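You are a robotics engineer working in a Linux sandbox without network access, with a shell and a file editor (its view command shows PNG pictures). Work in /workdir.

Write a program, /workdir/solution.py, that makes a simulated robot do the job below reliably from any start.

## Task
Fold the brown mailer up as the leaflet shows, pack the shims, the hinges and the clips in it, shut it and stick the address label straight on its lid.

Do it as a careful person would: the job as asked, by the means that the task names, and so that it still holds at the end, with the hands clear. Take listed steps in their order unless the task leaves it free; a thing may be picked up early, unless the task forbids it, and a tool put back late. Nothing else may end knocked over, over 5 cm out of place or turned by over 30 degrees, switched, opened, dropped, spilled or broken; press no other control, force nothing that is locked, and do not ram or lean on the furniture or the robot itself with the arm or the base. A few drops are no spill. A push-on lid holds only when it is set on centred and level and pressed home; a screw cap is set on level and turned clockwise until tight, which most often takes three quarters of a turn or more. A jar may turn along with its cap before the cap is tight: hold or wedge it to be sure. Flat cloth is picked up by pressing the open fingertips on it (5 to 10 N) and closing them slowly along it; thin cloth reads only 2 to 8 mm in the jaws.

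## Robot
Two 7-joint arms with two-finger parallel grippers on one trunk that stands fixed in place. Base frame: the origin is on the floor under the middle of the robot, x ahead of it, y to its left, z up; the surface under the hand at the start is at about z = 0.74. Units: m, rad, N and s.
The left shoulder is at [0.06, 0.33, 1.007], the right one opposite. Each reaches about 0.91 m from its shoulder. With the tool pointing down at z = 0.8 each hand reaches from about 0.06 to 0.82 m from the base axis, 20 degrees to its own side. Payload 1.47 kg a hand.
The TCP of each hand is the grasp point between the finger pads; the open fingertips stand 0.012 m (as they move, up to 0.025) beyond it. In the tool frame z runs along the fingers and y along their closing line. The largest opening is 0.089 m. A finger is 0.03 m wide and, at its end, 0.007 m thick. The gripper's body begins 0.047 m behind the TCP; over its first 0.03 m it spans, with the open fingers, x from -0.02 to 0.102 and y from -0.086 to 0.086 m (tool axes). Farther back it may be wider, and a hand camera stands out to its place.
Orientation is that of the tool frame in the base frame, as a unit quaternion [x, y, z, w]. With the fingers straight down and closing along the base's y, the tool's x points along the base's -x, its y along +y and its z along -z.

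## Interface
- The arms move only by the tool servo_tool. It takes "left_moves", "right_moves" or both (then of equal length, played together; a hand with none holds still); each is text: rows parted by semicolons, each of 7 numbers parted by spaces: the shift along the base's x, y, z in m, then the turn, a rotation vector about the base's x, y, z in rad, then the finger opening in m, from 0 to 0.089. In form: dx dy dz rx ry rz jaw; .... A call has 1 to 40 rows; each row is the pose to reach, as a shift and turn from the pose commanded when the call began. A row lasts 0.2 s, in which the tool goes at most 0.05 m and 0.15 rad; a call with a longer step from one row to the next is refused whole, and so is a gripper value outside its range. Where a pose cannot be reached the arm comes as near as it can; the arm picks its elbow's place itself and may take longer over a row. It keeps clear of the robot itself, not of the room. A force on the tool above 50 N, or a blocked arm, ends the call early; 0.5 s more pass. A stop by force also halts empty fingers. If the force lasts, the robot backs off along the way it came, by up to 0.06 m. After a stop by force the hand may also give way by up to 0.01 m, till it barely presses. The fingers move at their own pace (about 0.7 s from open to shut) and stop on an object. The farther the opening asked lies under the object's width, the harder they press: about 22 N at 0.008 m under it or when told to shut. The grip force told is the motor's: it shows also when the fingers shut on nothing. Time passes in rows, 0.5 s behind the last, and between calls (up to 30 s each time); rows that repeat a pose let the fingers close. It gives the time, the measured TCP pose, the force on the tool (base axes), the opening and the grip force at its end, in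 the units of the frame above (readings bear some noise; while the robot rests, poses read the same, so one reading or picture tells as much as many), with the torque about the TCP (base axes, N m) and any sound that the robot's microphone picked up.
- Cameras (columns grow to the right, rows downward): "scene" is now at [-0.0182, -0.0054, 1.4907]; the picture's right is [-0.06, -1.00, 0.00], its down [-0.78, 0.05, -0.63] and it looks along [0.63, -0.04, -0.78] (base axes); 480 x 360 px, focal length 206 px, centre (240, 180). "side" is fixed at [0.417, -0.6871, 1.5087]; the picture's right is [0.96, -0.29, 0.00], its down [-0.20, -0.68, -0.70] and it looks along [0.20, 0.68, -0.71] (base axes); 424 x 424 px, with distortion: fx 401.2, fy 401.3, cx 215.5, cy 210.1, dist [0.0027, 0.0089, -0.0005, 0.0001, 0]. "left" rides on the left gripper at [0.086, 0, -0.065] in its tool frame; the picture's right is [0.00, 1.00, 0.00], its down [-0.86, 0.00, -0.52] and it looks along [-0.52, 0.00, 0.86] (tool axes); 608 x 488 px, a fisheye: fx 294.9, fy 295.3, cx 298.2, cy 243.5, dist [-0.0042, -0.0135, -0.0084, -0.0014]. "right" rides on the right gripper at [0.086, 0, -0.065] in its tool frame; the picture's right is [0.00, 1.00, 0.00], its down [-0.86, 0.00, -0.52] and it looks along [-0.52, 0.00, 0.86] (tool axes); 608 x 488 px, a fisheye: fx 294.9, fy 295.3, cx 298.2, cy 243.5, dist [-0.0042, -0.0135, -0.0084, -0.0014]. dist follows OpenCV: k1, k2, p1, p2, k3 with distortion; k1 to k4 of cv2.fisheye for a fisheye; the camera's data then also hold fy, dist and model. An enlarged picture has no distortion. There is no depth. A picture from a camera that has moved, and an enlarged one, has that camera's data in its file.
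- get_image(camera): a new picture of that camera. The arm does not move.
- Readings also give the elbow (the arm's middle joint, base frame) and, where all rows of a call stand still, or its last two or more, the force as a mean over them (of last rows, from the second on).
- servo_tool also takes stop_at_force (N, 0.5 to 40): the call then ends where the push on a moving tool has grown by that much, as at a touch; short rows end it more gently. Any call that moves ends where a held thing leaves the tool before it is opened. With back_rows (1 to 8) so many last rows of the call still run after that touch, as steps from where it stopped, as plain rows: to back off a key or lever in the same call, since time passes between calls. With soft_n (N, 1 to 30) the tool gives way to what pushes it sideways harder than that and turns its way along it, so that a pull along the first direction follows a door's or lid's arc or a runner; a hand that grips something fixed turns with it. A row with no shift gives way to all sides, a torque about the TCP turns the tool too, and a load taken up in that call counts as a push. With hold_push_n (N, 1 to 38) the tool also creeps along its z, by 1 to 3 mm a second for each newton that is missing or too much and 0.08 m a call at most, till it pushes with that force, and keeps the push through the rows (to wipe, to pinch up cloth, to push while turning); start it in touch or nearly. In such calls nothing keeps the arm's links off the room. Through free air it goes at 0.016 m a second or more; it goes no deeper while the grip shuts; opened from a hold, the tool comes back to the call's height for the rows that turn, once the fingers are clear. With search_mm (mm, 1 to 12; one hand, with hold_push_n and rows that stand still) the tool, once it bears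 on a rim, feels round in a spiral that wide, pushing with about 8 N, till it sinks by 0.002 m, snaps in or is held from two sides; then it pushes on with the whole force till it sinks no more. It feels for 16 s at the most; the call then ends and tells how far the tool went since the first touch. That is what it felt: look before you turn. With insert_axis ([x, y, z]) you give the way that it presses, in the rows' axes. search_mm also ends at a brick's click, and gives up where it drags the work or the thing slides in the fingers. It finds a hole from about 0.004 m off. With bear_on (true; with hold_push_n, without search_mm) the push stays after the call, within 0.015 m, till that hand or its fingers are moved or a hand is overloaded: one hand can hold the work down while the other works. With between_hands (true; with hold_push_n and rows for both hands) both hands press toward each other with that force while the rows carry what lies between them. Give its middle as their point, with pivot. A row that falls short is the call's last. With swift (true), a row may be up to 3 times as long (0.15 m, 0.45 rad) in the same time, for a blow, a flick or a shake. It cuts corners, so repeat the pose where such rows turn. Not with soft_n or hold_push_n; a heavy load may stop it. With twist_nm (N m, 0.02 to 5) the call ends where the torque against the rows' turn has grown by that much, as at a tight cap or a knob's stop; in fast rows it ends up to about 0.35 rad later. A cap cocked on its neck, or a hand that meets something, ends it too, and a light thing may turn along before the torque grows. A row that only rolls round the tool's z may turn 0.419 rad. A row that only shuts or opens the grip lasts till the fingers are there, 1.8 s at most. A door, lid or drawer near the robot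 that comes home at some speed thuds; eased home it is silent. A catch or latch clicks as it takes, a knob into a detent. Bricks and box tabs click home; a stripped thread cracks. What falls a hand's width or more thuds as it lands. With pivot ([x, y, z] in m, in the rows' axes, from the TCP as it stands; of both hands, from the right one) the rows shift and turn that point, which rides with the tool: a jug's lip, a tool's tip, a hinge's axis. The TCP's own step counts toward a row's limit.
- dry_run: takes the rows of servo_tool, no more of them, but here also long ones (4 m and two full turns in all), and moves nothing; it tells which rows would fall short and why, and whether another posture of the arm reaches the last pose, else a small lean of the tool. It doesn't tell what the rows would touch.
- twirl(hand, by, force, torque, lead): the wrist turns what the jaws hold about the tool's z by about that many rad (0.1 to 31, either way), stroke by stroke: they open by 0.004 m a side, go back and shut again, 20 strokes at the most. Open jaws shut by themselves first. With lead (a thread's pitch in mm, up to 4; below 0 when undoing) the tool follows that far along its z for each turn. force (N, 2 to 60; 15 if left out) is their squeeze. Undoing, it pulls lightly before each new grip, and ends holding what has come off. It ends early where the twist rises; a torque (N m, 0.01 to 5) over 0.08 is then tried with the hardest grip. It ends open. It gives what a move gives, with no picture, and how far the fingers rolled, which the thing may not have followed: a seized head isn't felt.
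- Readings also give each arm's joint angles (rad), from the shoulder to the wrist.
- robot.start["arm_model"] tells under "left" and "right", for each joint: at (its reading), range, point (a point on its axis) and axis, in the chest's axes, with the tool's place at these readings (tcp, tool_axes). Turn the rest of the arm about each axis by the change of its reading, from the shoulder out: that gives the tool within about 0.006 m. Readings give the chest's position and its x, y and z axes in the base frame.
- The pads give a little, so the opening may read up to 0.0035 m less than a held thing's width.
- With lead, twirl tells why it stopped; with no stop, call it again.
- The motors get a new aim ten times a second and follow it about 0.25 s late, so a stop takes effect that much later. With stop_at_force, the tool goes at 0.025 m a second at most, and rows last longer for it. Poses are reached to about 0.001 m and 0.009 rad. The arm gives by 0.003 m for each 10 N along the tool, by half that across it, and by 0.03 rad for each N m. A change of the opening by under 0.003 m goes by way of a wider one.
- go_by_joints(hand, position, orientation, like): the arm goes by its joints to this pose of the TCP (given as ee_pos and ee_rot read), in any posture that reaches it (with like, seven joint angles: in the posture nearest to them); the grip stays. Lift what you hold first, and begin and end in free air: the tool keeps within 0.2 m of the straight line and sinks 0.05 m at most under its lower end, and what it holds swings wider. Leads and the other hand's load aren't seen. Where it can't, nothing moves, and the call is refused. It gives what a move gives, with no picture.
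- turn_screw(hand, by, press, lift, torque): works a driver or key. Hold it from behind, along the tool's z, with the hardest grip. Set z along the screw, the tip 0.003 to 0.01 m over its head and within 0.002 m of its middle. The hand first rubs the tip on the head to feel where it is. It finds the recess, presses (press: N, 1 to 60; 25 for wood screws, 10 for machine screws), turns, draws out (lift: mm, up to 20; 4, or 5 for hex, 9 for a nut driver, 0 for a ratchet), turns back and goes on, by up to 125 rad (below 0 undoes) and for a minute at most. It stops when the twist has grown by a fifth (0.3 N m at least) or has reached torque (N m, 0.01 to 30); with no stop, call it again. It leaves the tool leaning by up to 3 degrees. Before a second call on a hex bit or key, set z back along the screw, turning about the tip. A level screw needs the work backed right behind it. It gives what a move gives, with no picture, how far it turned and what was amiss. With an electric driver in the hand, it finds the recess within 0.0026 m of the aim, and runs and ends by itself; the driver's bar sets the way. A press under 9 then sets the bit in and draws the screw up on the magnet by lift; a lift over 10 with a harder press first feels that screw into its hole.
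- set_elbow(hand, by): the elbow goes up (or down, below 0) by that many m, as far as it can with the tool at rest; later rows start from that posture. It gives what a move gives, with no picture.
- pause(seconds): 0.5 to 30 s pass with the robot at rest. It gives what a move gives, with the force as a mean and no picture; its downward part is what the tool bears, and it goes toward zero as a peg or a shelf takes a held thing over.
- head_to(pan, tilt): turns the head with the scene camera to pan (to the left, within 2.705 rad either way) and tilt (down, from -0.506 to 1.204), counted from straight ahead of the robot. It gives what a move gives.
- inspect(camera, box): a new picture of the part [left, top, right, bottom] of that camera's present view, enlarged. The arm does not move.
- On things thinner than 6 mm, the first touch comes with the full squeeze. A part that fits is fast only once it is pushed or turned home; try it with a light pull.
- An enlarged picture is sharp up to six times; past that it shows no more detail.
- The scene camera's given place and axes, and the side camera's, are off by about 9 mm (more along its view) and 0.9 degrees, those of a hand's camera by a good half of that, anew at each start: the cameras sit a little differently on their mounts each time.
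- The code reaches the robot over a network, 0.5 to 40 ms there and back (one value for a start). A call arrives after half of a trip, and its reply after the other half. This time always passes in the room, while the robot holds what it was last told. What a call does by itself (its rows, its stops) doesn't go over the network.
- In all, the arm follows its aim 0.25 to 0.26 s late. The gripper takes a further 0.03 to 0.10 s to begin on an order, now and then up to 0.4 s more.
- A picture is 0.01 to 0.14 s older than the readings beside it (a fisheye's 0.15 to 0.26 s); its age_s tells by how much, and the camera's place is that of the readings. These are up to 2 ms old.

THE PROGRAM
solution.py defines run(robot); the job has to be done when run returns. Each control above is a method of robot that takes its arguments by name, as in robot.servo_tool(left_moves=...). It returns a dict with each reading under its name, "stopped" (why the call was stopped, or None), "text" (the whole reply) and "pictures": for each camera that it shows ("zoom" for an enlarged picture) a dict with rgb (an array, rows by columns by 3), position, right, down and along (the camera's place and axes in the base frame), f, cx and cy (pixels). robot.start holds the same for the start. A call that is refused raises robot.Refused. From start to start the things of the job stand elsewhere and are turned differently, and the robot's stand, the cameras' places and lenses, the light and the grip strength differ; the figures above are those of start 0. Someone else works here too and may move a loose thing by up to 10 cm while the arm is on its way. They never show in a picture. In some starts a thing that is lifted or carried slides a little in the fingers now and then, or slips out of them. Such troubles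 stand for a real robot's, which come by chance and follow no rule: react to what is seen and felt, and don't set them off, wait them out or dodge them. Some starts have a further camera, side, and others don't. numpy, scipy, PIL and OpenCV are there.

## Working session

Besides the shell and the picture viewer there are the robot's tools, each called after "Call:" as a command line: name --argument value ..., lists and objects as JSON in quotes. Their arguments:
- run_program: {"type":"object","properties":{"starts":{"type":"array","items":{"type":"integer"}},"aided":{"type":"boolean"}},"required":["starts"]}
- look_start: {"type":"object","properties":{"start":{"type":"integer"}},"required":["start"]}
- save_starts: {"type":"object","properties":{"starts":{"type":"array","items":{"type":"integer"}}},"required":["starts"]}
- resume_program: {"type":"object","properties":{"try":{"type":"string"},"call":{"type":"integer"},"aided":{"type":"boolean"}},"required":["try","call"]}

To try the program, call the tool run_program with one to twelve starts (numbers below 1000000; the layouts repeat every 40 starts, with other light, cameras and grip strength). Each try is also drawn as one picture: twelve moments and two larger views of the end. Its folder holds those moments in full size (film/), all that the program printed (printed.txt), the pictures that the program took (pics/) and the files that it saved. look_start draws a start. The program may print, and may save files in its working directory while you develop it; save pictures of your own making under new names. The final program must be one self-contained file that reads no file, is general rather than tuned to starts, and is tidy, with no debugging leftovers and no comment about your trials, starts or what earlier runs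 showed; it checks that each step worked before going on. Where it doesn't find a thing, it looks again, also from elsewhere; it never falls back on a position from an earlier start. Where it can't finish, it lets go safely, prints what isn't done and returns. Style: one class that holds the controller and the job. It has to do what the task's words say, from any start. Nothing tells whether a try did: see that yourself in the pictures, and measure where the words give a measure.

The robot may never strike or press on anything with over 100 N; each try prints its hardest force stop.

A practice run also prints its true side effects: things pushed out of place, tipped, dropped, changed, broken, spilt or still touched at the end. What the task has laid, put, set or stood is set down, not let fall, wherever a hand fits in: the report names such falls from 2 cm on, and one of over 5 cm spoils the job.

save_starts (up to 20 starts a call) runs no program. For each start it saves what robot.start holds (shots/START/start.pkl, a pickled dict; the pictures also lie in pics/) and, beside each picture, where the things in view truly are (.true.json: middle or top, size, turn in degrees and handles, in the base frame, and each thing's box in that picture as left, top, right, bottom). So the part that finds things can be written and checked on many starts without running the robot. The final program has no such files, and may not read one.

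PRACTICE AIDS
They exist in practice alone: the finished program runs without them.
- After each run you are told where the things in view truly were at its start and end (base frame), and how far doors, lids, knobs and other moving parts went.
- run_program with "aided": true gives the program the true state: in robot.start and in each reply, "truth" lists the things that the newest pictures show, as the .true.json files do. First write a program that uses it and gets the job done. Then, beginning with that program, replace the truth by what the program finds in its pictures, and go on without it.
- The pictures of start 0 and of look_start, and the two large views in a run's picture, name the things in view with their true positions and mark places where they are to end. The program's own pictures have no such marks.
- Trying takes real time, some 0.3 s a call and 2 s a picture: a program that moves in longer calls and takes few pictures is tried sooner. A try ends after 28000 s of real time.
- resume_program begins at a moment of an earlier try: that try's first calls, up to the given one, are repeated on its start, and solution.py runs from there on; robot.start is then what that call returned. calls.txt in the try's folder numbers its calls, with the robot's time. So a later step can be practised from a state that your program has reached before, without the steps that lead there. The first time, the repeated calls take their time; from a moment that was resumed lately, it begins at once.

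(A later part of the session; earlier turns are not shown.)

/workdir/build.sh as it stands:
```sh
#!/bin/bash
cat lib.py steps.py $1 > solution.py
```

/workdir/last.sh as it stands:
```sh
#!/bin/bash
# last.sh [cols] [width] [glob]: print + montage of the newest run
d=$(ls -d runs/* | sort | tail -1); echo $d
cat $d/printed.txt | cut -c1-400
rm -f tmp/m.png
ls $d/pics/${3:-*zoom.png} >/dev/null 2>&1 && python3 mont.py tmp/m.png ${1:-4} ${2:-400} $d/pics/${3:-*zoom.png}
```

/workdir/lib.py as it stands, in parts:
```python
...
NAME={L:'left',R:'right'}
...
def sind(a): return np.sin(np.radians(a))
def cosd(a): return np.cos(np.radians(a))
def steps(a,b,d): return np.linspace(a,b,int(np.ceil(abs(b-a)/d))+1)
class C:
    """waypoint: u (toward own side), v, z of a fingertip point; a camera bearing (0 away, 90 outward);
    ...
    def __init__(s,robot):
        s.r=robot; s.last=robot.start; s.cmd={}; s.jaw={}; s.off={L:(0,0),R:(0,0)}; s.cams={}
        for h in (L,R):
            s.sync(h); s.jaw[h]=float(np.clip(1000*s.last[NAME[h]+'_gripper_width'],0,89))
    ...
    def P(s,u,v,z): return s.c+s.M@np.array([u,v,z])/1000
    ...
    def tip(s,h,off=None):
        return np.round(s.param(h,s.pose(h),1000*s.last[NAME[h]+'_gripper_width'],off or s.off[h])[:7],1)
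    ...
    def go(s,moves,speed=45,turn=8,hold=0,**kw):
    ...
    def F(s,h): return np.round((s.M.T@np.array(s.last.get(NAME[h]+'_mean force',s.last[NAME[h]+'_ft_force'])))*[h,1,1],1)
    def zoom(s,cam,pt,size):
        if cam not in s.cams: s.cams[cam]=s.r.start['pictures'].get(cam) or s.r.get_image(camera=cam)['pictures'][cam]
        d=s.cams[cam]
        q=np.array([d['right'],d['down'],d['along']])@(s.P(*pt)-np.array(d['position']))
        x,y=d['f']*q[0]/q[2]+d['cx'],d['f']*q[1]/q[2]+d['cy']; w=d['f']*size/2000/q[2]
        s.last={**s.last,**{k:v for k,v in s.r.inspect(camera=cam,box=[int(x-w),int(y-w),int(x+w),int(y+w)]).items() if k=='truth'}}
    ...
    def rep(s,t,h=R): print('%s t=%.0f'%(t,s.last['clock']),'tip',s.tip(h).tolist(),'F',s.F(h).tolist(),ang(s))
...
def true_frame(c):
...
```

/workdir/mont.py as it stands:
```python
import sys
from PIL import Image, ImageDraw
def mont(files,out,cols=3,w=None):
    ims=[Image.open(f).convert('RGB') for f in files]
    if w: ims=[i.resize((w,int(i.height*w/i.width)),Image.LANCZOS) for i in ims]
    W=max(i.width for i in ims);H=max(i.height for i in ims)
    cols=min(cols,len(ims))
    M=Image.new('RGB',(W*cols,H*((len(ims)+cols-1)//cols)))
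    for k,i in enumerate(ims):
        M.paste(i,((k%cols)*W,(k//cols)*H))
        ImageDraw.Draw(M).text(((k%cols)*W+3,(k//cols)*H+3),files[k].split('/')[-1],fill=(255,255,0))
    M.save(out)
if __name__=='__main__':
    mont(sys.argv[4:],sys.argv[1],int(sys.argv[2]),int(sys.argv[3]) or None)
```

```bash
cd /workdir; cat > steps.py <<'E'
D=dict
def neutral(c,h,u,v):
    d=c.M.T@(np.array([0.06,-h*0.33,0.74])-c.P(h*u,v,0)); d=d[:2]/np.linalg.norm(d[:2])*0.43
    return d*[h,1]
def hold(c,h,F=22,over=30,z0=3,**k):
    z=z0+15*sind(abs(k.get('lu',0)))
    c.go({h:[D(z=max(c.tip(h)[2],over)),D(**k,ox=0,oy=0),D(z=z+6)]})
    n=neutral(c,h,k['u'],k['v']); d=F*0.7
    c.go({h:[D(z=z+3),D(z=z),D(z=z-2,du=2*n[0],dv=2*n[1]),D(z=z-d,du=(d-2)*n[0],dv=(d-2)*n[1])]},speed=3.5)
    c.held[h]=D(u=k['u'],v=k['v'],z=z)
    print('   hold',c.F(h),c.tip(h)[:3])
def release(c,h,z=30):
    c.go({h:[c.held[h],D(dz=3)]},speed=6); c.go({h:D(z=z)})
def touch(c,h,n,most=9):
    f0=c.F(h)[:2]@n
    for i in range(int(most/1.3)):
        c.go({h:D(du=-(1.3 if i else 2)*n[0],dv=-(1.3 if i else 2)*n[1],z=0.1)},speed=1.5)
        if c.F(h)[:2]@n-f0>2.2: return True
def peel(c,h,e,n,sg,bias,r,to,lean=0,over=30,w=28,lift=12,gap=5,bias2=6):
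    e,n=np.array(e,float),np.array(n,float); a=np.degrees(np.arctan2(n[0],n[1])); a=a-360 if a>150 else a
    t=sg*np.array([cosd(a),-sind(a)]); o=w/2+3.3
    c.go({h:[D(z=max(over,c.tip(h)[2])),D(u=e[0]+4*n[0],v=e[1]+4*n[1],z=over,a=a-sg*gap,lu=0,lv=0,w=w,ox=-15,oy=-sg*o),D(z=3)]})
    c.go({h:D(z=0.1)},speed=1.5); c.rep('down',h)
    touch(c,h,n); c.rep('touch',h)
    c.go({h:D(du=-n[0]*bias,dv=-n[1]*bias)},speed=2); c.rep('push',h)
    back=lambda z: r-np.sqrt(r*r-z*z)
    Z=[0,2,4,7,lift]; W=[D(dz=b-a_,du=-n[0]*(back(b)-back(a_)),dv=-n[1]*(back(b)-back(a_))) for a_,b in zip(Z,Z[1:])]
    roll=np.degrees(np.arcsin((lift-2.5)/(2*o+3))); l=-t*roll; l2=l-n*lean
    for k,z in zip(W,Z[1:]): k.update(lu=l[0]*max(0,z-2.5)/(lift-2.5),lv=l[1]*max(0,z-2.5)/(lift-2.5))
    c.go({h:W},turn=5); c.rep('lift',h)
    c.go({h:[D(a=a+sg*3),D(lu=l2[0],lv=l2[1])]},turn=5); c.rep('yaw',h)
    swing(c,h,n,r,lift,to,bias2)
def swing(c,h,d,r,z0,to,bias,**kw):
    """raise the edge on an arc; d: unit direction from the crease to the edge"""
    t0=np.degrees(np.arcsin(z0/r)); T=steps(t0,to,4); W=[]
    for a,b in zip(T,T[1:]):
        ra,rb=[r-bias*min(1,(x-t0)/30) for x in (a,b)]
        W.append(D(du=d[0]*(rb*cosd(b)-ra*cosd(a)),dv=d[1]*(rb*cosd(b)-ra*cosd(a)),dz=rb*sind(b)-ra*sind(a)))
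    for k in range(0,len(W),4): c.go({h:W[k:k+4]},**kw); c.rep('swing %.0f'%T[min(k+4,len(W))],h)
E
sed -i 's/s.cams={}$/s.cams={}; s.held={}/' lib.py
cat > e1.py <<'E'
def run(robot):
    c=C(robot); true_frame(c)
    c.go({L:D(z=60),R:D(z=60)})
    c.go({L:D(u=-10,v=103,z=30,a=0,w=50),R:D(u=60,v=-135,z=60,a=-175,w=28)})
    hold(c,L,u=-10,v=103,a=0,w=50)
    peel(c,R,(35,-127.3),(0,-1),-1,2.5,183,65,bias2=10)
    c.zoom('side',(0,0,50),500)
    c.go({R:D(dv=-90,dz=-10)}); c.rep('rel')
    c.zoom('side',(0,0,50),500)
E
./build.sh e1.py
```

```text
(no output)
```

Call:
resume_program --try "026_start0" --call 7 --aided true

```text
start 0: the program ran to its end; ended at 41 s after 22 calls; force stops 0; side effects: parcel back is still touched; picture: runs/028_start0/film.png
truly, at the start (base frame, m): brown mailer middle [0.518, -0.03, 0.741], turned -86.0 degrees; shims middle [0.638, 0.327, 0.748], turned 102.0 degrees; brown mailer inside top [0.522, -0.029, 0.743], turned -86.0 degrees; hinges middle [0.754, 0.154, 0.748], turned -61.0 degrees; clips middle [0.505, 0.257, 0.748], turned -161.0 degrees; address label middle [0.646, -0.402, 0.815], turned -117.0 degrees; brown mailer left inner wall middle [0.501, 0.182, 0.741], turned to 0.0 degrees (shut 90.0, open 0.0); brown mailer left wall top middle [0.504, 0.144, 0.741], turned to 0.0 degrees (shut 90.0, open 0.0); brown mailer left outer wall middle [0.507, 0.104, 0.741], turned to -0.0 degrees (shut 90.0, open 0.0); brown mailer left front ear middle [0.419, 0.083, 0.741], turned to -0.0 degrees (shut 90.0, open 0.0); brown mailer right front ear middle [0.437, -0.156, 0.741], turned to -0.0 degrees (shut 90.0, open 0.0); brown mailer left back ear middle [0.598, 0.096, 0.741], turned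 to 0.0 degrees (shut 90.0, open 0.0); brown mailer right outer wall middle [0.528, -0.164, 0.741], turned to -0.0 degrees (shut 90.0, open 0.0); brown mailer right wall top middle [0.531, -0.203, 0.741], turned to 0.0 degrees (shut 90.0, open 0.0); brown mailer front wall middle [0.427, -0.037, 0.741], turned to 0.0 degrees (shut 90.0, open 0.0); brown mailer right inner wall middle [0.534, -0.242, 0.741], turned to 0.0 degrees (shut 90.0, open 0.0)
truly, at the end (base frame, m): brown mailer middle [0.478, -0.036, 0.754], turned -96.0 degrees; shims middle [0.638, 0.327, 0.748], turned 102.0 degrees; brown mailer inside top [0.482, -0.036, 0.755], turned -96.0 degrees; hinges middle [0.754, 0.154, 0.748], turned -61.0 degrees; clips middle [0.505, 0.258, 0.748], turned -162.0 degrees; address label middle [0.646, -0.402, 0.815], turned -117.0 degrees; brown mailer back wall middle [0.568, -0.045, 0.741], turned to 13.2 degrees (shut 90.0, open 0.0); brown mailer lid middle [0.657, -0.055, 0.742], turned to 0.3 degrees (shut 90.0, open 0.0); brown mailer right back ear middle [0.553, -0.164, 0.742], turned to 0.1 degrees (shut 90.0, open 0.0); brown mailer right lid wing middle [0.644, -0.168, 0.742], turned to 0.1 degrees (shut 90.0, open 0.0); brown mailer left back ear middle [0.579, 0.074, 0.742], turned to 0.1 degrees (shut 90.0, open 0.0); brown mailer front wall middle [0.394, -0.027, 0.786], turned to 18.6 degrees (shut 90.0, open 0.0); brown mailer right front ear middle [0.382, -0.146, 0.785], turned to 0.0 degrees (shut 90.0, open 0.0); brown mailer left lid wing middle [0.668, 0.059, 0.742], turned to 0.1 degrees (shut 90.0, open 0.0); brown mailer right outer wall middle [0.464, -0.169, 0.755], turned to 1.7 degrees (shut 90.0, open 0.0); brown mailer tuck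 flap middle [0.743, -0.064, 0.742], turned to -0.0 degrees (shut 90.0, open 0.0)
truly, parts that move: brown mailer left inner wall turns from 90 (shut) to 0 (open) degrees: 0 at the start, 0 to 0 on the way, -0 at the end; brown mailer left wall top turns from 90 (shut) to 0 (open) degrees: 0 at the start, 0 to 0 on the way, 0 at the end; brown mailer left outer wall turns from 90 (shut) to 0 (open) degrees: -0 at the start, -0 to -0 on the way, 0 at the end; brown mailer left front ear turns from 90 (shut) to 0 (open) degrees: -0 at the start, -0 to -0 on the way, -0 at the end; brown mailer right front ear turns from 90 (shut) to 0 (open) degrees: -0 at the start, -0 to -0 on the way, 0 at the end; brown mailer left back ear turns from 90 (shut) to 0 (open) degrees: 0 at the start, 0 to 0.1 on the way, 0.1 at the end; brown mailer right outer wall turns from 90 (shut) to 0 (open) degrees: -0 at the start, -0 to 1.7 on the way, 1.7 at the end; brown mailer right wall top turns from 90 (shut) to 0 (open) degrees: 0 at the start, 0 to 0 on the way, -0 at the end
   hold [ 0.6 -2.6 19.7] [-10.2 104.1   2.5]
down t=28 tip [34.6, -132.2, -0.3, -174.7, 0.0, -0.3, 27.9] F [-0.6, -0.6, -0.1] base(1,1,2 y-0 t0)
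touch t=31 tip [34.6, -127.2, -0.2, -174.8, 0.0, -0.3, 27.9] F [0.1, -3.5, 0.8] base(1,1,2 y-0 t0)
push t=32 tip [34.5, -127.2, -0.4, -175.2, 0.0, -0.6, 27.7] F [1.3, -6.4, 3.1] base(1,1,2 y-0 t0)
lift t=33 tip [34.9, -126.6, 10.8, -175.3, -14.2, -0.2, 28.0] F [-0.6, -4.9, -0.4] base(1,1,4 y-0 t3) B=3
yaw t=34 tip [35.7, -127.2, 10.8, -183.1, -14.5, -0.2, 28.0] F [-0.7, -7.1, 0.1] base(0,2,5 y1 t3) B=3
swing 19 t=36 tip [36.6, -115.6, 55.2, -182.9, -14.1, -0.5, 28.0] F [2.4, -14.1, 2.9] base(1,5,14 y1 t13) B=13 F=12
swing 34 t=37 tip [35.4, -85.3, 96.2, -182.9, -14.4, 0.1, 28.4] F [2.1, -4.7, 1.7] base(1,6,19 y1 t18) B=18 F=41 Rou=2
swing 50 t=38 tip [35.3, -53.0, 132.1, -183.0, -14.6, 0.3, 28.3] F [1.7, -4.1, 2.1] base(1,13,33 y1 t34) B=34 F=42 Rou=2
swing 65 t=40 tip [35.2, -13.7, 157.8, -183.1, -14.7, 0.2, 27.4] F [-0.6, -3.3, 3.5] base(1,24,45 y1 t51) B=51 F=38 Rou=2
rel t=41 tip [35.2, -103.1, 146.7, -183.1, -14.7, 0.4, 27.9] F [0.3, 0.2, 0.2] base(1,4,14 y1 t13) B=13 F=19 Rou=2
```

```bash
cd /workdir; python3 - <<'E'
s=open('steps.py').read()
i=s.index('def peel'); s=s[:i]+'''def peel(c,h,e,n,sg,bias,r,over=30,w=28,lift=12,gap=5):
    e,n=np.array(e,float),np.array(n,float); a=np.degrees(np.arctan2(n[0],n[1])); a=a-360 if a>150 else a
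    t=sg*np.array([cosd(a),-sind(a)]); o=w/2+3.3
    c.go({h:[D(z=max(over,c.tip(h)[2])),D(u=e[0]+4*n[0],v=e[1]+4*n[1],z=over,a=a-sg*gap,lu=0,lv=0,w=w,ox=-15,oy=-sg*o),D(z=3)]})
    c.go({h:D(z=0.1)},speed=1.5)
    touch(c,h,n); c.rep('touch',h)
    back=lambda z: r-np.sqrt(r*r-z*z)
    Z=[0,2,4,7,lift]; W=[D(dz=b-a_,du=-n[0]*(back(b)-back(a_)),dv=-n[1]*(back(b)-back(a_))) for a_,b in zip(Z,Z[1:])]
    roll=np.degrees(np.arcsin((lift-2.5)/(2*o+3))); l=-t*roll
    for k,z in zip(W,Z[1:]): k.update(lu=l[0]*max(0,z-2.5)/(lift-2.5),lv=l[1]*max(0,z-2.5)/(lift-2.5))
    c.go({h:[D(du=-n[0]*bias,dv=-n[1]*bias),{},{}]+W+[D(a=a+sg*1)]},turn=5); c.rep('yaw',h)
def follow(c,h,pts,n=4,**kw):
    """pts: absolute waypoints; u, v, z are taken relative to the first"""
    W=[{**{k:v for k,v in b.items() if k not in 'uvz'},**{'d'+k:b[k]-a[k] for k in 'uvz' if k in b}} for a,b in zip(pts,pts[1:])]
    for k in range(0,len(W),n): c.go({h:W[k:k+n]},**kw); c.rep('  f%d'%k,h)
def along(c,h,W,n=4,**kw):
    for k in range(0,len(W),n): c.go({h:W[k:k+n]},**kw); c.rep('  a%d'%k,h)
def first(c):
    c.go({L:D(z=60),R:D(z=60)})
    c.go({L:D(u=0,v=108,z=30,a=0,w=50),R:D(u=0,v=-135,z=60,a=-175,w=36)})
    hold(c,L,u=0,v=108,a=0,w=50,F=26)
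    peel(c,R,(-21,-127.3),(0,-1),-1,2.5,183,w=36)
    P=[]
    for B in steps(3,66,4):
        F=np.interp(B,[3,10,25,45,66],[1,8,20,32,40]); b=np.interp(B,[3,15],[0,1.5])
        P.append(D(v=b-111*cosd(B)-72*cosd(B+F),z=111*sind(B)+72*sind(B+F),lu=np.interp(B,[3,40],[-12,-25]),lv=np.interp(B,[25,66],[0,12])))
    follow(c,R,P)
    c.go({R:[D(dv=-60,dz=-5),D(v=-190,z=120)]}); c.rep('rel')
    release(c,L,60)
def sail(c):
    c.go({L:D(u=205,v=0,z=70,a=90,w=70,lu=-10),R:D(u=140,v=100,z=130,a=-90,lu=-30,lv=0,w=0,ox=0,oy=0)})
    hold(c,L,u=205,v=0,a=90,w=70,lu=-10,F=26); c.rep('held')
    c.go({R:[D(u=125,v=255,z=90,lu=-50),D(z=15),D(u=55)]}); c.rep('under')
    c.zoom('side',(0,100,50),500)
    along(c,R,[D(v=55.5+205*cosd(t)+15*sind(t),z=205*sind(t)-15*cosd(t)) for t in steps(12,138,9)])
    c.zoom('side',(0,0,80),500)
    c.go({R:[D(v=55.5+205*cosd(t)+15*sind(t),z=205*sind(t)-15*cosd(t)) for t in steps(130,60,14)]+[D(u=190)]}); c.rep('free')
    c.zoom('side',(0,0,80),500)
'''
open('steps.py','w').write(s)
E
cat > e1.py <<'E'
def run(robot):
    c=C(robot); true_frame(c)
    first(c); sail(c)
E
./build.sh e1.py
```

```text
(no output)
```

Call:
resume_program --try "026_start0" --call 7 --aided true

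```text
start 0: the program ran to its end; ended at 62 s after 33 calls; force stops 0; side effects: parcel left inner is still touched; picture: runs/029_start0/film.png
truly, at the start (base frame, m): brown mailer middle [0.518, -0.03, 0.741], turned -86.0 degrees; shims middle [0.638, 0.327, 0.748], turned 102.0 degrees; brown mailer inside top [0.522, -0.029, 0.743], turned -86.0 degrees; hinges middle [0.754, 0.154, 0.748], turned -61.0 degrees; clips middle [0.505, 0.257, 0.748], turned -161.0 degrees; address label middle [0.646, -0.402, 0.815], turned -117.0 degrees; brown mailer left inner wall middle [0.501, 0.182, 0.741], turned to 0.0 degrees (shut 90.0, open 0.0); brown mailer left wall top middle [0.504, 0.144, 0.741], turned to 0.0 degrees (shut 90.0, open 0.0); brown mailer left outer wall middle [0.507, 0.104, 0.741], turned to -0.0 degrees (shut 90.0, open 0.0); brown mailer left front ear middle [0.419, 0.083, 0.741], turned to -0.0 degrees (shut 90.0, open 0.0); brown mailer right front ear middle [0.437, -0.156, 0.741], turned to -0.0 degrees (shut 90.0, open 0.0); brown mailer left back ear middle [0.598, 0.096, 0.741], turned to 0.0 degrees (shut 90.0, open 0.0); brown mailer right outer wall middle [0.528, -0.164, 0.741], turned to -0.0 degrees (shut 90.0, open 0.0); brown mailer right wall top middle [0.531, -0.203, 0.741], turned to 0.0 degrees (shut 90.0, open 0.0); brown mailer front wall middle [0.427, -0.037, 0.741], turned to 0.0 degrees (shut 90.0, open 0.0); brown mailer right inner wall middle [0.534, -0.242, 0.741], turned to 0.0 degrees (shut 90.0, open 0.0)
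truly, at the end (base frame, m): brown mailer middle [0.475, -0.034, 0.741], turned -96.0 degrees; shims middle [0.638, 0.327, 0.748], turned 102.0 degrees; brown mailer inside top [0.479, -0.035, 0.743], turned -96.0 degrees; hinges middle [0.754, 0.154, 0.748], turned -61.0 degrees; clips middle [0.505, 0.258, 0.748], turned -162.0 degrees; address label middle [0.646, -0.402, 0.815], turned -117.0 degrees; brown mailer left inner wall middle [0.498, 0.177, 0.741], turned to 0.5 degrees (shut 90.0, open 0.0); brown mailer left wall top middle [0.494, 0.139, 0.741], turned to -0.5 degrees (shut 90.0, open 0.0); brown mailer left outer wall middle [0.49, 0.1, 0.741], turned to -0.0 degrees (shut 90.0, open 0.0); brown mailer left back ear middle [0.561, 0.077, 0.771], turned to -0.7 degrees (shut 90.0, open 0.0); brown mailer left front ear middle [0.401, 0.094, 0.755], turned to 1.4 degrees (shut 90.0, open 0.0); brown mailer right lid wing middle [0.58, -0.16, 0.85], turned to 0.0 degrees (shut 90.0, open 0.0); brown mailer left lid wing middle [0.605, 0.066, 0.85], turned to 0.1 degrees (shut 90.0, open 0.0); brown mailer right back ear middle [0.534, -0.161, 0.771], turned to 0.0 degrees (shut 90.0, open 0.0); brown mailer tuck flap middle [0.634, -0.052, 0.926], turned to 0.5 degrees (shut 90.0, open 0.0); brown mailer back wall middle [0.548, -0.042, 0.773], turned to 59.5 degrees (shut 90.0, open 0.0)
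truly, parts that move: brown mailer left inner wall turns from 90 (shut) to 0 (open) degrees: 0 at the start, -0.4 to 2.3 on the way, 0.5 at the end; brown mailer left wall top turns from 90 (shut) to 0 (open) degrees: 0 at the start, -0.5 to 2.3 on the way, -0.5 at the end; brown mailer left outer wall turns from 90 (shut) to 0 (open) degrees: -0 at the start, -0 to 3.1 on the way, -0 at the end; brown mailer left front ear turns from 90 (shut) to 0 (open) degrees: -0 at the start, -0 to 1.4 on the way, 1.4 at the end; brown mailer right front ear turns from 90 (shut) to 0 (open) degrees: -0 at the start, -0 to -0 on the way, 0 at the end; brown mailer left back ear turns from 90 (shut) to 0 (open) degrees: 0 at the start, -2.3 to 0.6 on the way, -0.7 at the end; brown mailer right outer wall turns from 90 (shut) to 0 (open) degrees: -0 at the start, -0 to 1.6 on the way, 0.4 at the end; brown mailer right wall top turns from 90 (shut) to 0 (open) degrees: 0 at the start, 0 to 0 on the way, -0 at the end
   hold [ 0.2  0.3 20.7] [  0.3 109.1   2.8]
touch t=31 tip [-21.4, -127.4, -0.1, -175.0, 0.1, -0.3, 35.9] F [0.1, -3.0, 0.6] base(1,-0,1 y-0 t0)
yaw t=34 tip [-20.8, -127.6, 10.0, -181.2, -12.2, -0.5, 35.4] F [-0.9, -7.1, 0.7] base(1,1,4 y-0 t3) B=3
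  f0 t=35 tip [-20.8, -111.3, 74.8, -181.1, -17.4, -0.7, 36.1] F [1.5, -14.7, 5.0] base(0,4,18 y-0 t17) B=17 F=15
  f4 t=36 tip [-20.8, -68.8, 126.1, -181.2, -23.1, 2.6, 36.1] F [1.7, -4.1, 1.4] base(1,7,26 y-0 t26) B=26 F=44
  f8 t=38 tip [-21.6, -18.3, 157.8, -181.4, -25.0, 7.4, 36.1] F [0.1, -2.6, 2.2] base(1,18,42 y-0 t46) B=46 F=50
STOP  ['right hand out of reach, approached as far as the arm can: row 2 (row 2: the arm would meet the other arm; short by 0.014 m and 0.017 rad)']
  f12 t=39 tip [-21.4, -4.7, 163.4, -181.0, -25.0, 8.5, 36.1] F [-0.3, -1.7, 2.3] base(0,22,45 y-0 t52) B=51 F=49
rel t=41 tip [-21.9, -188.9, 119.7, -181.0, -25.0, 8.5, 36.1] F [-0.1, -0.1, 1.0] base(0,3,16 y-0 t15) B=15 F=23 Lou=2 Rou=2
(held thing)
   hold [-0.4 -2.8 27.2] [204.2  -0.3   4.2]
held t=51 tip [141.2, 100.9, 130.0, -90.1, -30.0, 0.1, 0.0] F [0.4, -0.6, 0.4] base(-0,-0,2 y-0 t0)
under t=53 tip [57.8, 254.1, 15.5, -90.1, -49.8, 0.1, 0.0] F [2.4, 1.3, 0.6] base(-0,1,3 y1 t1) Rliwi=-2 B=15
  a0 t=54 tip [54.7, 223.5, 117.5, -89.9, -49.9, 0.3, 0.0] F [0.7, 1.3, -0.8] base(-1,0,17 y1 t6) Lin=2 Lto=2 Lou=3 li=4 B=35
  a4 t=56 tip [54.3, 122.6, 196.2, -90.0, -50.0, 0.2, 0.0] F [-0.3, 1.2, -0.7] base(-1,0,20 y1 t7) Lin=2 Lto=2 Lou=3 LBE=-2 li=8
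  a8 t=57 tip [54.3, -4.1, 195.2, -90.0, -50.0, 0.3, 0.0] F [0.2, 0.3, 0.1] base(-0,1,2 y1 t0) li=6
  a12 t=58 tip [54.0, -86.4, 148.2, -90.1, -50.1, 0.2, 0.0] F [-0.5, 0.2, 0.8] base(-0,1,2 y1 t0) li=7
free t=62 tip [188.8, 170.4, 169.9, -90.0, -49.9, 0.1, 0.0] F [0.6, 0.7, 0.4] base(-0,1,1 y1 t0) B=60
```

```bash
cd /workdir; ./last.sh 3 500 >/dev/null
```

```text
(no output)
```

View /workdir/tmp/m.png

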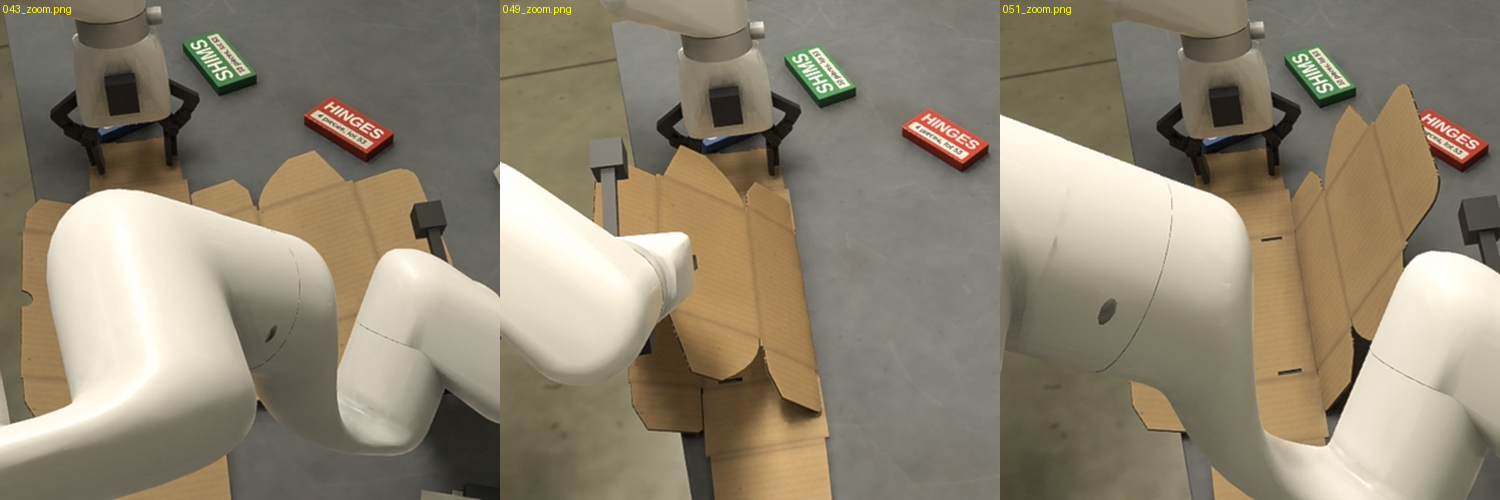

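```bash
cd /workdir; cat >> steps.py <<'E'
def sail2(c):
    arc=lambda t:D(v=55.5+205*cosd(t)+15*sind(t),z=205*sind(t)-15*cosd(t))
    c.go({R:[D(v=230,z=150),D(u=55)]+[arc(t) for t in steps(50,138,8)]})
    along(c,R,[arc(t) for t in (142,146,150,153)],n=1)
    c.go({R:[arc(t) for t in steps(140,60,14)]+[D(u=190)]}); c.rep('free')
def ear(c,h,sg,th,s=24):
    pt=lambda u,m: D(u=u,v=sg*(55.5+s*cosd(th)-m*sind(th)),z=max(12,1.5+s*sind(th)+m*cosd(th)))
    p=pt(175,-28)
    c.go({h:[D(u=p['u'],v=p['v'],z=70,a=-180,lu=-50,lv=0,w=0,ox=0,oy=0),p,pt(132,-28)]})
    along(c,h,[pt(132,8),pt(118,33),pt(100,46),pt(68,42),pt(58,24)],n=1)
    c.zoom('side',(h*95,sg*40,40),250)
    c.go({h:[pt(60,50),pt(100,68),pt(150,68)]}); c.zoom('side',(h*95,sg*40,40),250); c.rep('ear',h)
def front(c,h):
    pt=lambda t: D(v=-55.5-72*cosd(t),z=max(72*sind(t)-12,2),lv=np.interp(t,[30,70],[15,0])) if t<90 else D(v=-55.5-60*cosd(t),z=60*sind(t)+1.5)
    c.go({h:[D(z=110),D(u=-35,v=-140,z=60,a=-180,lu=0,lv=15,w=0,ox=-15,oy=0),D(z=8)]})
    along(c,h,[pt(t) for t in steps(20,135,8)],n=5)
    along(c,h,[pt(t) for t in (140,144,148)],n=1)
    c.go({h:[pt(t) for t in (120,100,80)]+[D(dv=-15,z=100)]}); c.rep('front',h)
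E
cat > e1.py <<'E'
def run(robot):
    c=C(robot); true_frame(c); c.jaw[R]=0
    sail2(c); ear(c,R,1,68); front(c,R); ear(c,R,-1,75)
E
./build.sh e1.py; tail -3 runs/029_start0/calls.txt
```

```text
38 58.3 s inspect
39 62.0 s servo_tool
40 62.0 s inspect
```

Call:
resume_program --try "029_start0" --call 42 --aided true

```text
refused: call: 1 to 40 in that try
```

Call:
resume_program --try "029_start0" --call 40 --aided true

```text
start 0: the program ran to its end; ended at 106 s after 34 calls; force stops 0; side effects: parcel left inner is still touched; picture: runs/030_start0/film.png
truly, at the start (base frame, m): brown mailer middle [0.518, -0.03, 0.741], turned -86.0 degrees; shims middle [0.638, 0.327, 0.748], turned 102.0 degrees; brown mailer inside top [0.522, -0.029, 0.743], turned -86.0 degrees; hinges middle [0.754, 0.154, 0.748], turned -61.0 degrees; clips middle [0.505, 0.257, 0.748], turned -161.0 degrees; address label middle [0.646, -0.402, 0.815], turned -117.0 degrees; brown mailer left inner wall middle [0.501, 0.182, 0.741], turned to 0.0 degrees (shut 90.0, open 0.0); brown mailer left wall top middle [0.504, 0.144, 0.741], turned to 0.0 degrees (shut 90.0, open 0.0); brown mailer left outer wall middle [0.507, 0.104, 0.741], turned to -0.0 degrees (shut 90.0, open 0.0); brown mailer left front ear middle [0.419, 0.083, 0.741], turned to -0.0 degrees (shut 90.0, open 0.0); brown mailer right front ear middle [0.437, -0.156, 0.741], turned to -0.0 degrees (shut 90.0, open 0.0); brown mailer left back ear middle [0.598, 0.096, 0.741], turned to 0.0 degrees (shut 90.0, open 0.0); brown mailer right outer wall middle [0.528, -0.164, 0.741], turned to -0.0 degrees (shut 90.0, open 0.0); brown mailer right wall top middle [0.531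, -0.203, 0.741], turned to 0.0 degrees (shut 90.0, open 0.0); brown mailer front wall middle [0.427, -0.037, 0.741], turned to 0.0 degrees (shut 90.0, open 0.0); brown mailer right inner wall middle [0.534, -0.242, 0.741], turned to 0.0 degrees (shut 90.0, open 0.0)
truly, at the end (base frame, m): brown mailer middle [0.48, -0.034, 0.742], turned -95.0 degrees; shims middle [0.638, 0.327, 0.748], turned 102.0 degrees; brown mailer inside top [0.484, -0.034, 0.743], turned -95.0 degrees; hinges middle [0.754, 0.154, 0.748], turned -61.0 degrees; clips middle [0.505, 0.258, 0.748], turned -162.0 degrees; address label middle [0.646, -0.402, 0.815], turned -117.0 degrees; brown mailer left inner wall middle [0.5, 0.178, 0.741], turned to 0.5 degrees (shut 90.0, open 0.0); brown mailer left wall top middle [0.496, 0.139, 0.741], turned to -0.5 degrees (shut 90.0, open 0.0); brown mailer right wall top middle [0.463, -0.207, 0.742], turned to 0.2 degrees (shut 90.0, open 0.0); brown mailer right outer wall middle [0.467, -0.168, 0.742], turned to 0.0 degrees (shut 90.0, open 0.0); brown mailer right inner wall middle [0.459, -0.246, 0.742], turned to 0.3 degrees (shut 90.0, open 0.0); brown mailer left outer wall middle [0.492, 0.1, 0.741], turned to -0.0 degrees (shut 90.0, open 0.0); brown mailer right front ear middle [0.421, -0.126, 0.784], turned to 84.6 degrees (shut 90.0, open 0.0); brown mailer right back ear middle [0.523, -0.136, 0.784], turned to 85.1 degrees (shut 90.0, open 0.0); brown mailer left front ear middle [0.419, 0.092, 0.772], turned to -0.2 degrees (shut 90.0, open 0.0); brown mailer left back ear middle [0.565, 0.078, 0.771], turned to -0.5 degrees (shut 90.0, open 0.0)
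truly, parts that move: brown mailer left inner wall turns from 90 (shut) to 0 (open) degrees: 0 at the start, 0 to 2.3 on the way, 0.5 at the end; brown mailer left wall top turns from 90 (shut) to 0 (open) degrees: 0 at the start, -0.6 to 2.2 on the way, -0.5 at the end; brown mailer left outer wall turns from 90 (shut) to 0 (open) degrees: -0 at the start, -0 to 3 on the way, -0 at the end; brown mailer left front ear turns from 90 (shut) to 0 (open) degrees: -0 at the start, -9.9 to 0.4 on the way, -0.2 at the end; brown mailer right front ear turns from 90 (shut) to 0 (open) degrees: -0 at the start, -9.9 to 167.2 on the way, 84.6 at the end; brown mailer left back ear turns from 90 (shut) to 0 (open) degrees: 0 at the start, -5.5 to 0.6 on the way, -0.5 at the end; brown mailer right outer wall turns from 90 (shut) to 0 (open) degrees: -0 at the start, -0.5 to 1.6 on the way, 0 at the end; brown mailer right wall top turns from 90 (shut) to 0 (open) degrees: 0 at the start, 0 to 0.5 on the way, 0.2 at the end
F [-0.0, 1.2, 1.9] base(0,-0,2 y0 t0) tuF=2 LBE=-6 li=21
free t=75 tip [189.2, 171.3, 170.7, -89.5, -49.8, 0.7, 0.3] F [0.7, 1.0, -0.8] base(0,-0,1 y0 t0) B=74
  a0 t=81 tip [132.2, 56.9, 26.1, -179.9, -49.6, -0.3, 0.3] F [0.7, 0.7, 0.5] base(0,-1,4 y-1 t1) RBE=24
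  a1 t=82 tip [118.1, 34.3, 36.2, -179.8, -49.5, -0.1, 0.3] F [0.2, 1.0, -0.8] base(0,-2,7 y-1 t3) RBE=61 Lou=2
  a2 t=82 tip [98.9, 21.3, 40.0, -179.9, -49.6, -0.3, 0.3] F [0.4, -0.2, -0.3] base(0,-2,5 y-1 t2) RBE=89 Lou=2
  a3 t=83 tip [68.6, 26.1, 40.3, -179.9, -49.8, -0.3, 0.3] F [1.8, -0.9, 0.2] base(0,-2,6 y-1 t3) RBE=144 Lou=2 B=72
  a4 t=84 tip [57.8, 43.0, 33.5, -180.2, -49.8, -0.3, 0.3] F [-0.5, -0.2, 0.3] base(0,-1,1 y-1 t0) RBE=163 B=58 li=6
ear t=86 tip [150.9, 1.3, 50.8, -180.2, -49.7, -0.2, 0.3] F [0.3, -1.4, 0.9] base(0,-1,1 y-1 t0) RBE=85
  a0 t=91 tip [-35.0, -102.8, 42.8, -180.2, -0.2, 7.0, 0.3] F [0.8, -4.3, -0.6] base(-0,2,2 y0 t0) F=47 B=58
  a5 t=92 tip [-35.7, -58.3, 60.0, -180.3, 0.0, -0.1, 0.3] F [-0.8, -3.0, 0.2] base(-0,3,2 y0 t0) F=87 B=58 RBE=85
  a10 t=94 tip [-35.9, -20.0, 50.0, -180.1, -0.0, 0.0, 0.3] F [0.2, -1.5, 2.6] base(-0,3,1 y0 t0) F=126 B=58 li=6 RBE=85
  a15 t=95 tip [-36.3, -13.2, 44.2, -180.1, -0.0, 0.0, 0.3] F [-1.1, -1.5, 3.9] base(-0,3,1 y0 t0) F=134 B=58 li=6 RBE=85
  a0 t=95 tip [-36.1, -10.8, 41.8, -180.2, -0.0, 0.0, 0.3] F [0.7, -3.9, 4.9] base(-0,3,1 y0 t0) F=138 LFE=-2 B=58 li=6 RBE=85 RFE=-2
  a1 t=96 tip [-36.1, -8.9, 39.7, -180.2, -0.0, 0.0, 0.3] F [1.0, -6.1, 8.6] base(-0,3,1 y0 t0) F=140 LFE=-6 B=58 li=6 RBE=85 RFE=-6
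  a2 t=97 tip [-36.2, -6.3, 38.0, -180.2, -0.1, 0.1, 0.3] F [1.9, -6.7, 11.0] base(-0,4,1 y1 t0) F=142 LFE=-10 B=58 li=6 RBE=85 RFE=-10
front t=98 tip [-34.6, -83.7, 98.9, -180.1, -0.0, 0.1, 0.3] F [0.8, -1.0, 1.0] base(-0,4,1 y1 t0) F=75 B=58 RBE=85
  a0 t=101 tip [131.7, -55.0, 27.3, -180.2, -50.1, -0.3, 0.3] F [0.5, -1.1, 0.0] base(-0,4,3 y1 t1) RFE=21 RBE=85
  a1 t=103 tip [119.0, -28.3, 33.0, -180.2, -50.1, -0.2, 0.3] F [1.0, -1.5, 0.6] base(-0,5,4 y1 t1) RFE=61 RBE=85
  a2 t=103 tip [100.0, -16.7, 36.8, -180.0, -50.1, -0.1, 0.3] F [1.2, 0.6, -0.3] base(-0,5,3 y1 t1) RFE=89 RBE=85
  a3 t=104 tip [69.1, -20.0, 35.2, -180.2, -50.1, -0.2, 0.3] F [1.0, 0.0, 0.4] base(-0,5,1 y1 t0) RFE=140 RBE=85 F=72
  a4 t=105 tip [58.0, -38.6, 31.2, -180.0, -50.1, -0.0, 0.3] F [0.5, 1.3, 0.7] base(-0,5,1 y1 t0) RFE=167 F=62 RBE=85
ear t=106 tip [149.6, 2.8, 42.4, -180.0, -50.3, 0.1, 0.3] F [0.4, -0.9, 0.4] base(-0,5,2 y1 t0) RFE=85 RBE=85
```

```bash
cd /workdir; ./last.sh 4 400 >/dev/null
```

```text
(no output)
```

View /workdir/tmp/m.png

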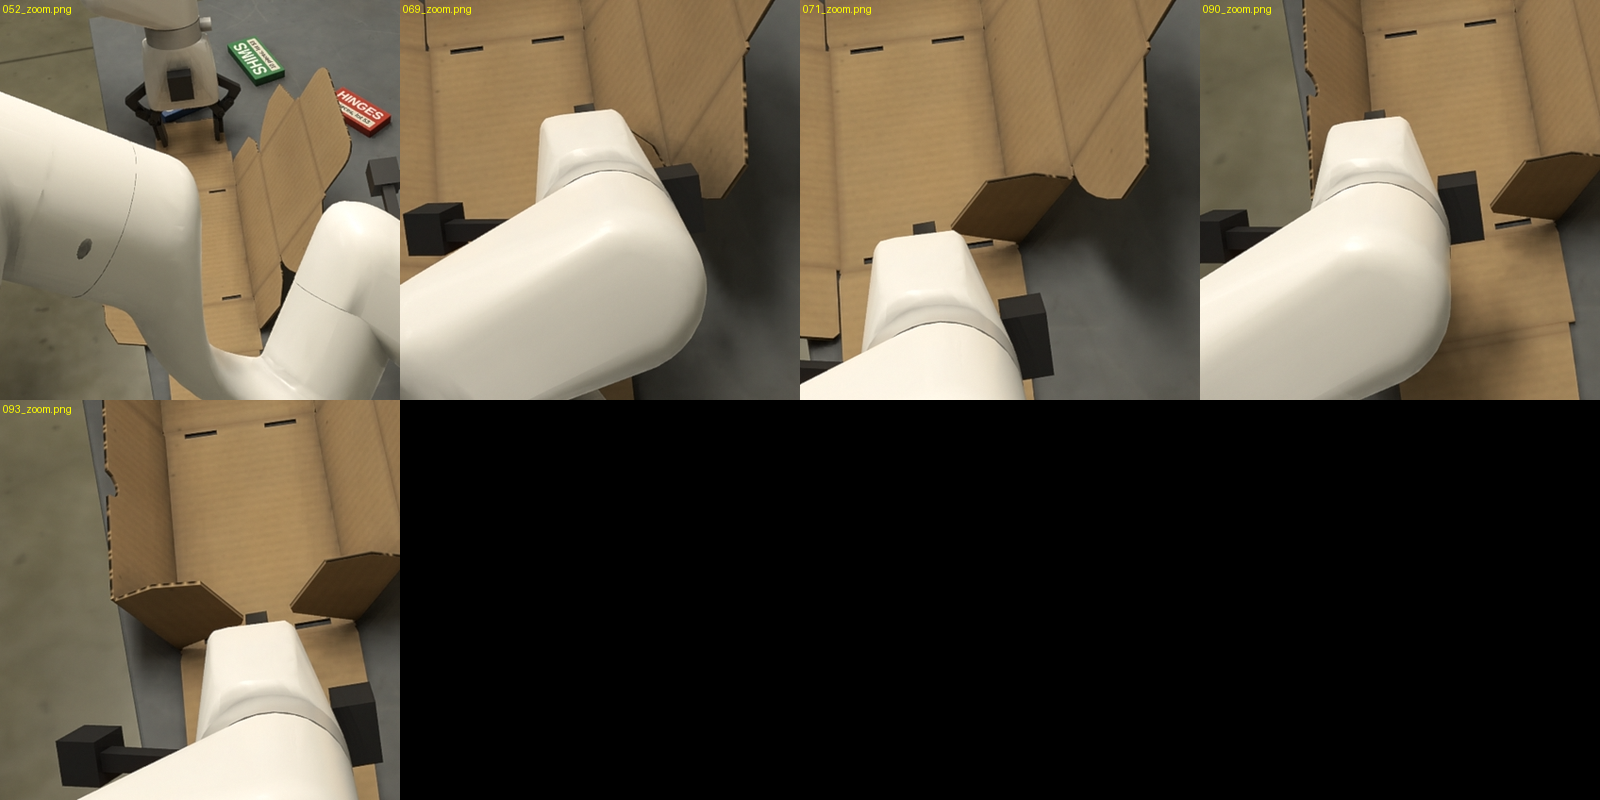

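```bash
cd /workdir; head -5 runs/030_start0/printed.txt; cat runs/030_start0/calls.txt | sed -n '40,76p' | tr '\n' ';'
```

```text
  a0 t=68 tip [57.1, -96.1, 138.4, -89.6, -49.9, 0.5, 0.3] F [-0.8, 1.1, 1.0] base(0,-0,2 y0 t0) li=10
  a1 t=69 tip [57.3, -106.6, 127.7, -89.6, -49.9, 0.6, 0.3] F [-0.9, 1.6, 0.0] base(0,-0,2 y0 t0) LBE=-2 li=14
  a2 t=70 tip [57.3, -114.5, 115.1, -89.6, -49.9, 0.5, 0.3] F [1.4, 1.8, 1.3] base(0,-0,2 y0 t0) tuF=2 LBE=-4 li=18
  a3 t=70 tip [57.9, -120.3, 106.5, -89.6, -49.9, 0.5, 0.3] F [-0.0, 1.2, 1.9] base(0,-0,2 y0 t0) tuF=2 LBE=-6 li=21
free t=75 tip [189.2, 171.3, 170.7, -89.5, -49.8, 0.7, 0.3] F [0.7, 1.0, -0.8] base(0,-0,1 y0 t0) B=74
40 63.3 s inspect;41 67.5 s servo_tool;42 68.2 s servo_tool;43 69.0 s servo_tool;44 69.7 s servo_tool;45 70.4 s servo_tool;46 75.1 s servo_tool;47 79.4 s servo_tool;48 80.9 s servo_tool;49 81.6 s servo_tool;50 82.3 s servo_tool;51 83.0 s servo_tool;52 84.5 s servo_tool;53 84.5 s get_image;54 84.5 s inspect;55 85.8 s servo_tool;56 85.8 s inspect;57 89.3 s servo_tool;58 90.8 s servo_tool;59 92.3 s servo_tool;60 93.9 s servo_tool;61 94.6 s servo_tool;62 95.3 s servo_tool;63 96.0 s servo_tool;64 96.7 s servo_tool;65 98.0 s servo_tool;66 100.5 s servo_tool;67 101.2 s servo_tool;68 102.7 s servo_tool;69 103.4 s servo_tool;70 104.3 s servo_tool;71 105.0 s servo_tool;72 105.0 s inspect;73 106.5 s servo_tool;74 106.5 s inspect;
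```

```bash
cd /workdir; python3 - <<'E'
s=open('steps.py').read()
s=s.replace("along(c,h,[pt(132,8),pt(118,33),pt(100,46),pt(68,42),pt(58,24)],n=1)\n    c.zoom('side',(h*95,sg*40,40),250)\n","along(c,h,[pt(132,8),pt(118,33),pt(100,46),pt(68,42),pt(62,34)],n=5)\n")
s=s.replace("along(c,h,[pt(t) for t in steps(20,135,8)],n=5)\n    along(c,h,[pt(t) for t in (140,144,148)],n=1)","along(c,h,[pt(t) for t in steps(20,141,8)],n=50)")
s+='''def side1(c,h):
    peel(c,h,(248.5,29),(1,0),1,1.5,150,w=52,over=40,gap=4)
    c.zoom('side',(h*170,0,40),300)
    P=[]; lv0=c.tip(h)[5]
    for O,ps in zip(np.interp(np.arange(0,6.1,.25),range(7),[4,10,30,60,88,92,92]),np.interp(np.arange(0,6.1,.25),range(7),[1,6,20,35,45,65,100])):
        r=78-np.interp(O+ps,[5,40,90,130],[0,0,8,16]); dn=np.interp(O+ps,[5,40,90,110],[0,10,5,0])
        P.append(D(u=72*cosd(O)+r*cosd(O+ps),z=72*sind(O)+r*sind(O+ps)-dn,lv=lv0*np.interp(O+ps,[5,40],[1,0])))
    follow(c,h,P)
    c.zoom('side',(h*100,0,60),300)
    c.go({h:[D(u=70,z=125),D(u=150,z=140),D(u=190,z=140)]}); c.zoom('side',(h*100,0,60),300); c.rep('side1',h)
def side2(c,h):
    c.go({h:[D(u=175,v=0,z=135,a=-180,lu=-15,lv=0,w=85,ox=0,oy=42.5),D(z=105)]})
    k=lambda u,z,w,t: D(u=u,z=z,w=w,lu=-t,oy=w/2)
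    along(c,h,[k(110,112,85,15),k(55,103,85,15),k(45,78,85,15),k(45,76,60,15),k(52,50,50,8),k(60,36,42,0)],n=1)
    c.zoom('side',(h*90,0,50),250)
    for w in (25,14,4):
        c.go({h:k(101.5-max(w,11),34,w,0)}); c.zoom('side',(h*90,0,50),250); c.rep('w%d %.1f'%(w,1000*c.last[NAME[h]+'_gripper_width']),h)
'''
open('steps.py','w').write(s)
s=open('lib.py').read()
s=s.replace("            short=[","            snd=[l for l in s.last['text'].split('\\n') if 'sound' in l or 'click' in l]\n            if snd: print('SOUND',snd)\n            short=[")
open('lib.py','w').write(s)
E
cat > e1.py <<'E'
def run(robot):
    c=C(robot); true_frame(c); c.jaw[R]=0
    ear(c,R,1,72); front(c,R); ear(c,R,-1,75)
    c.go({R:D(z=110)}); true_frame(c); side1(c,R); side2(c,R)
E
./build.sh e1.py
```

```text
(no output)
```

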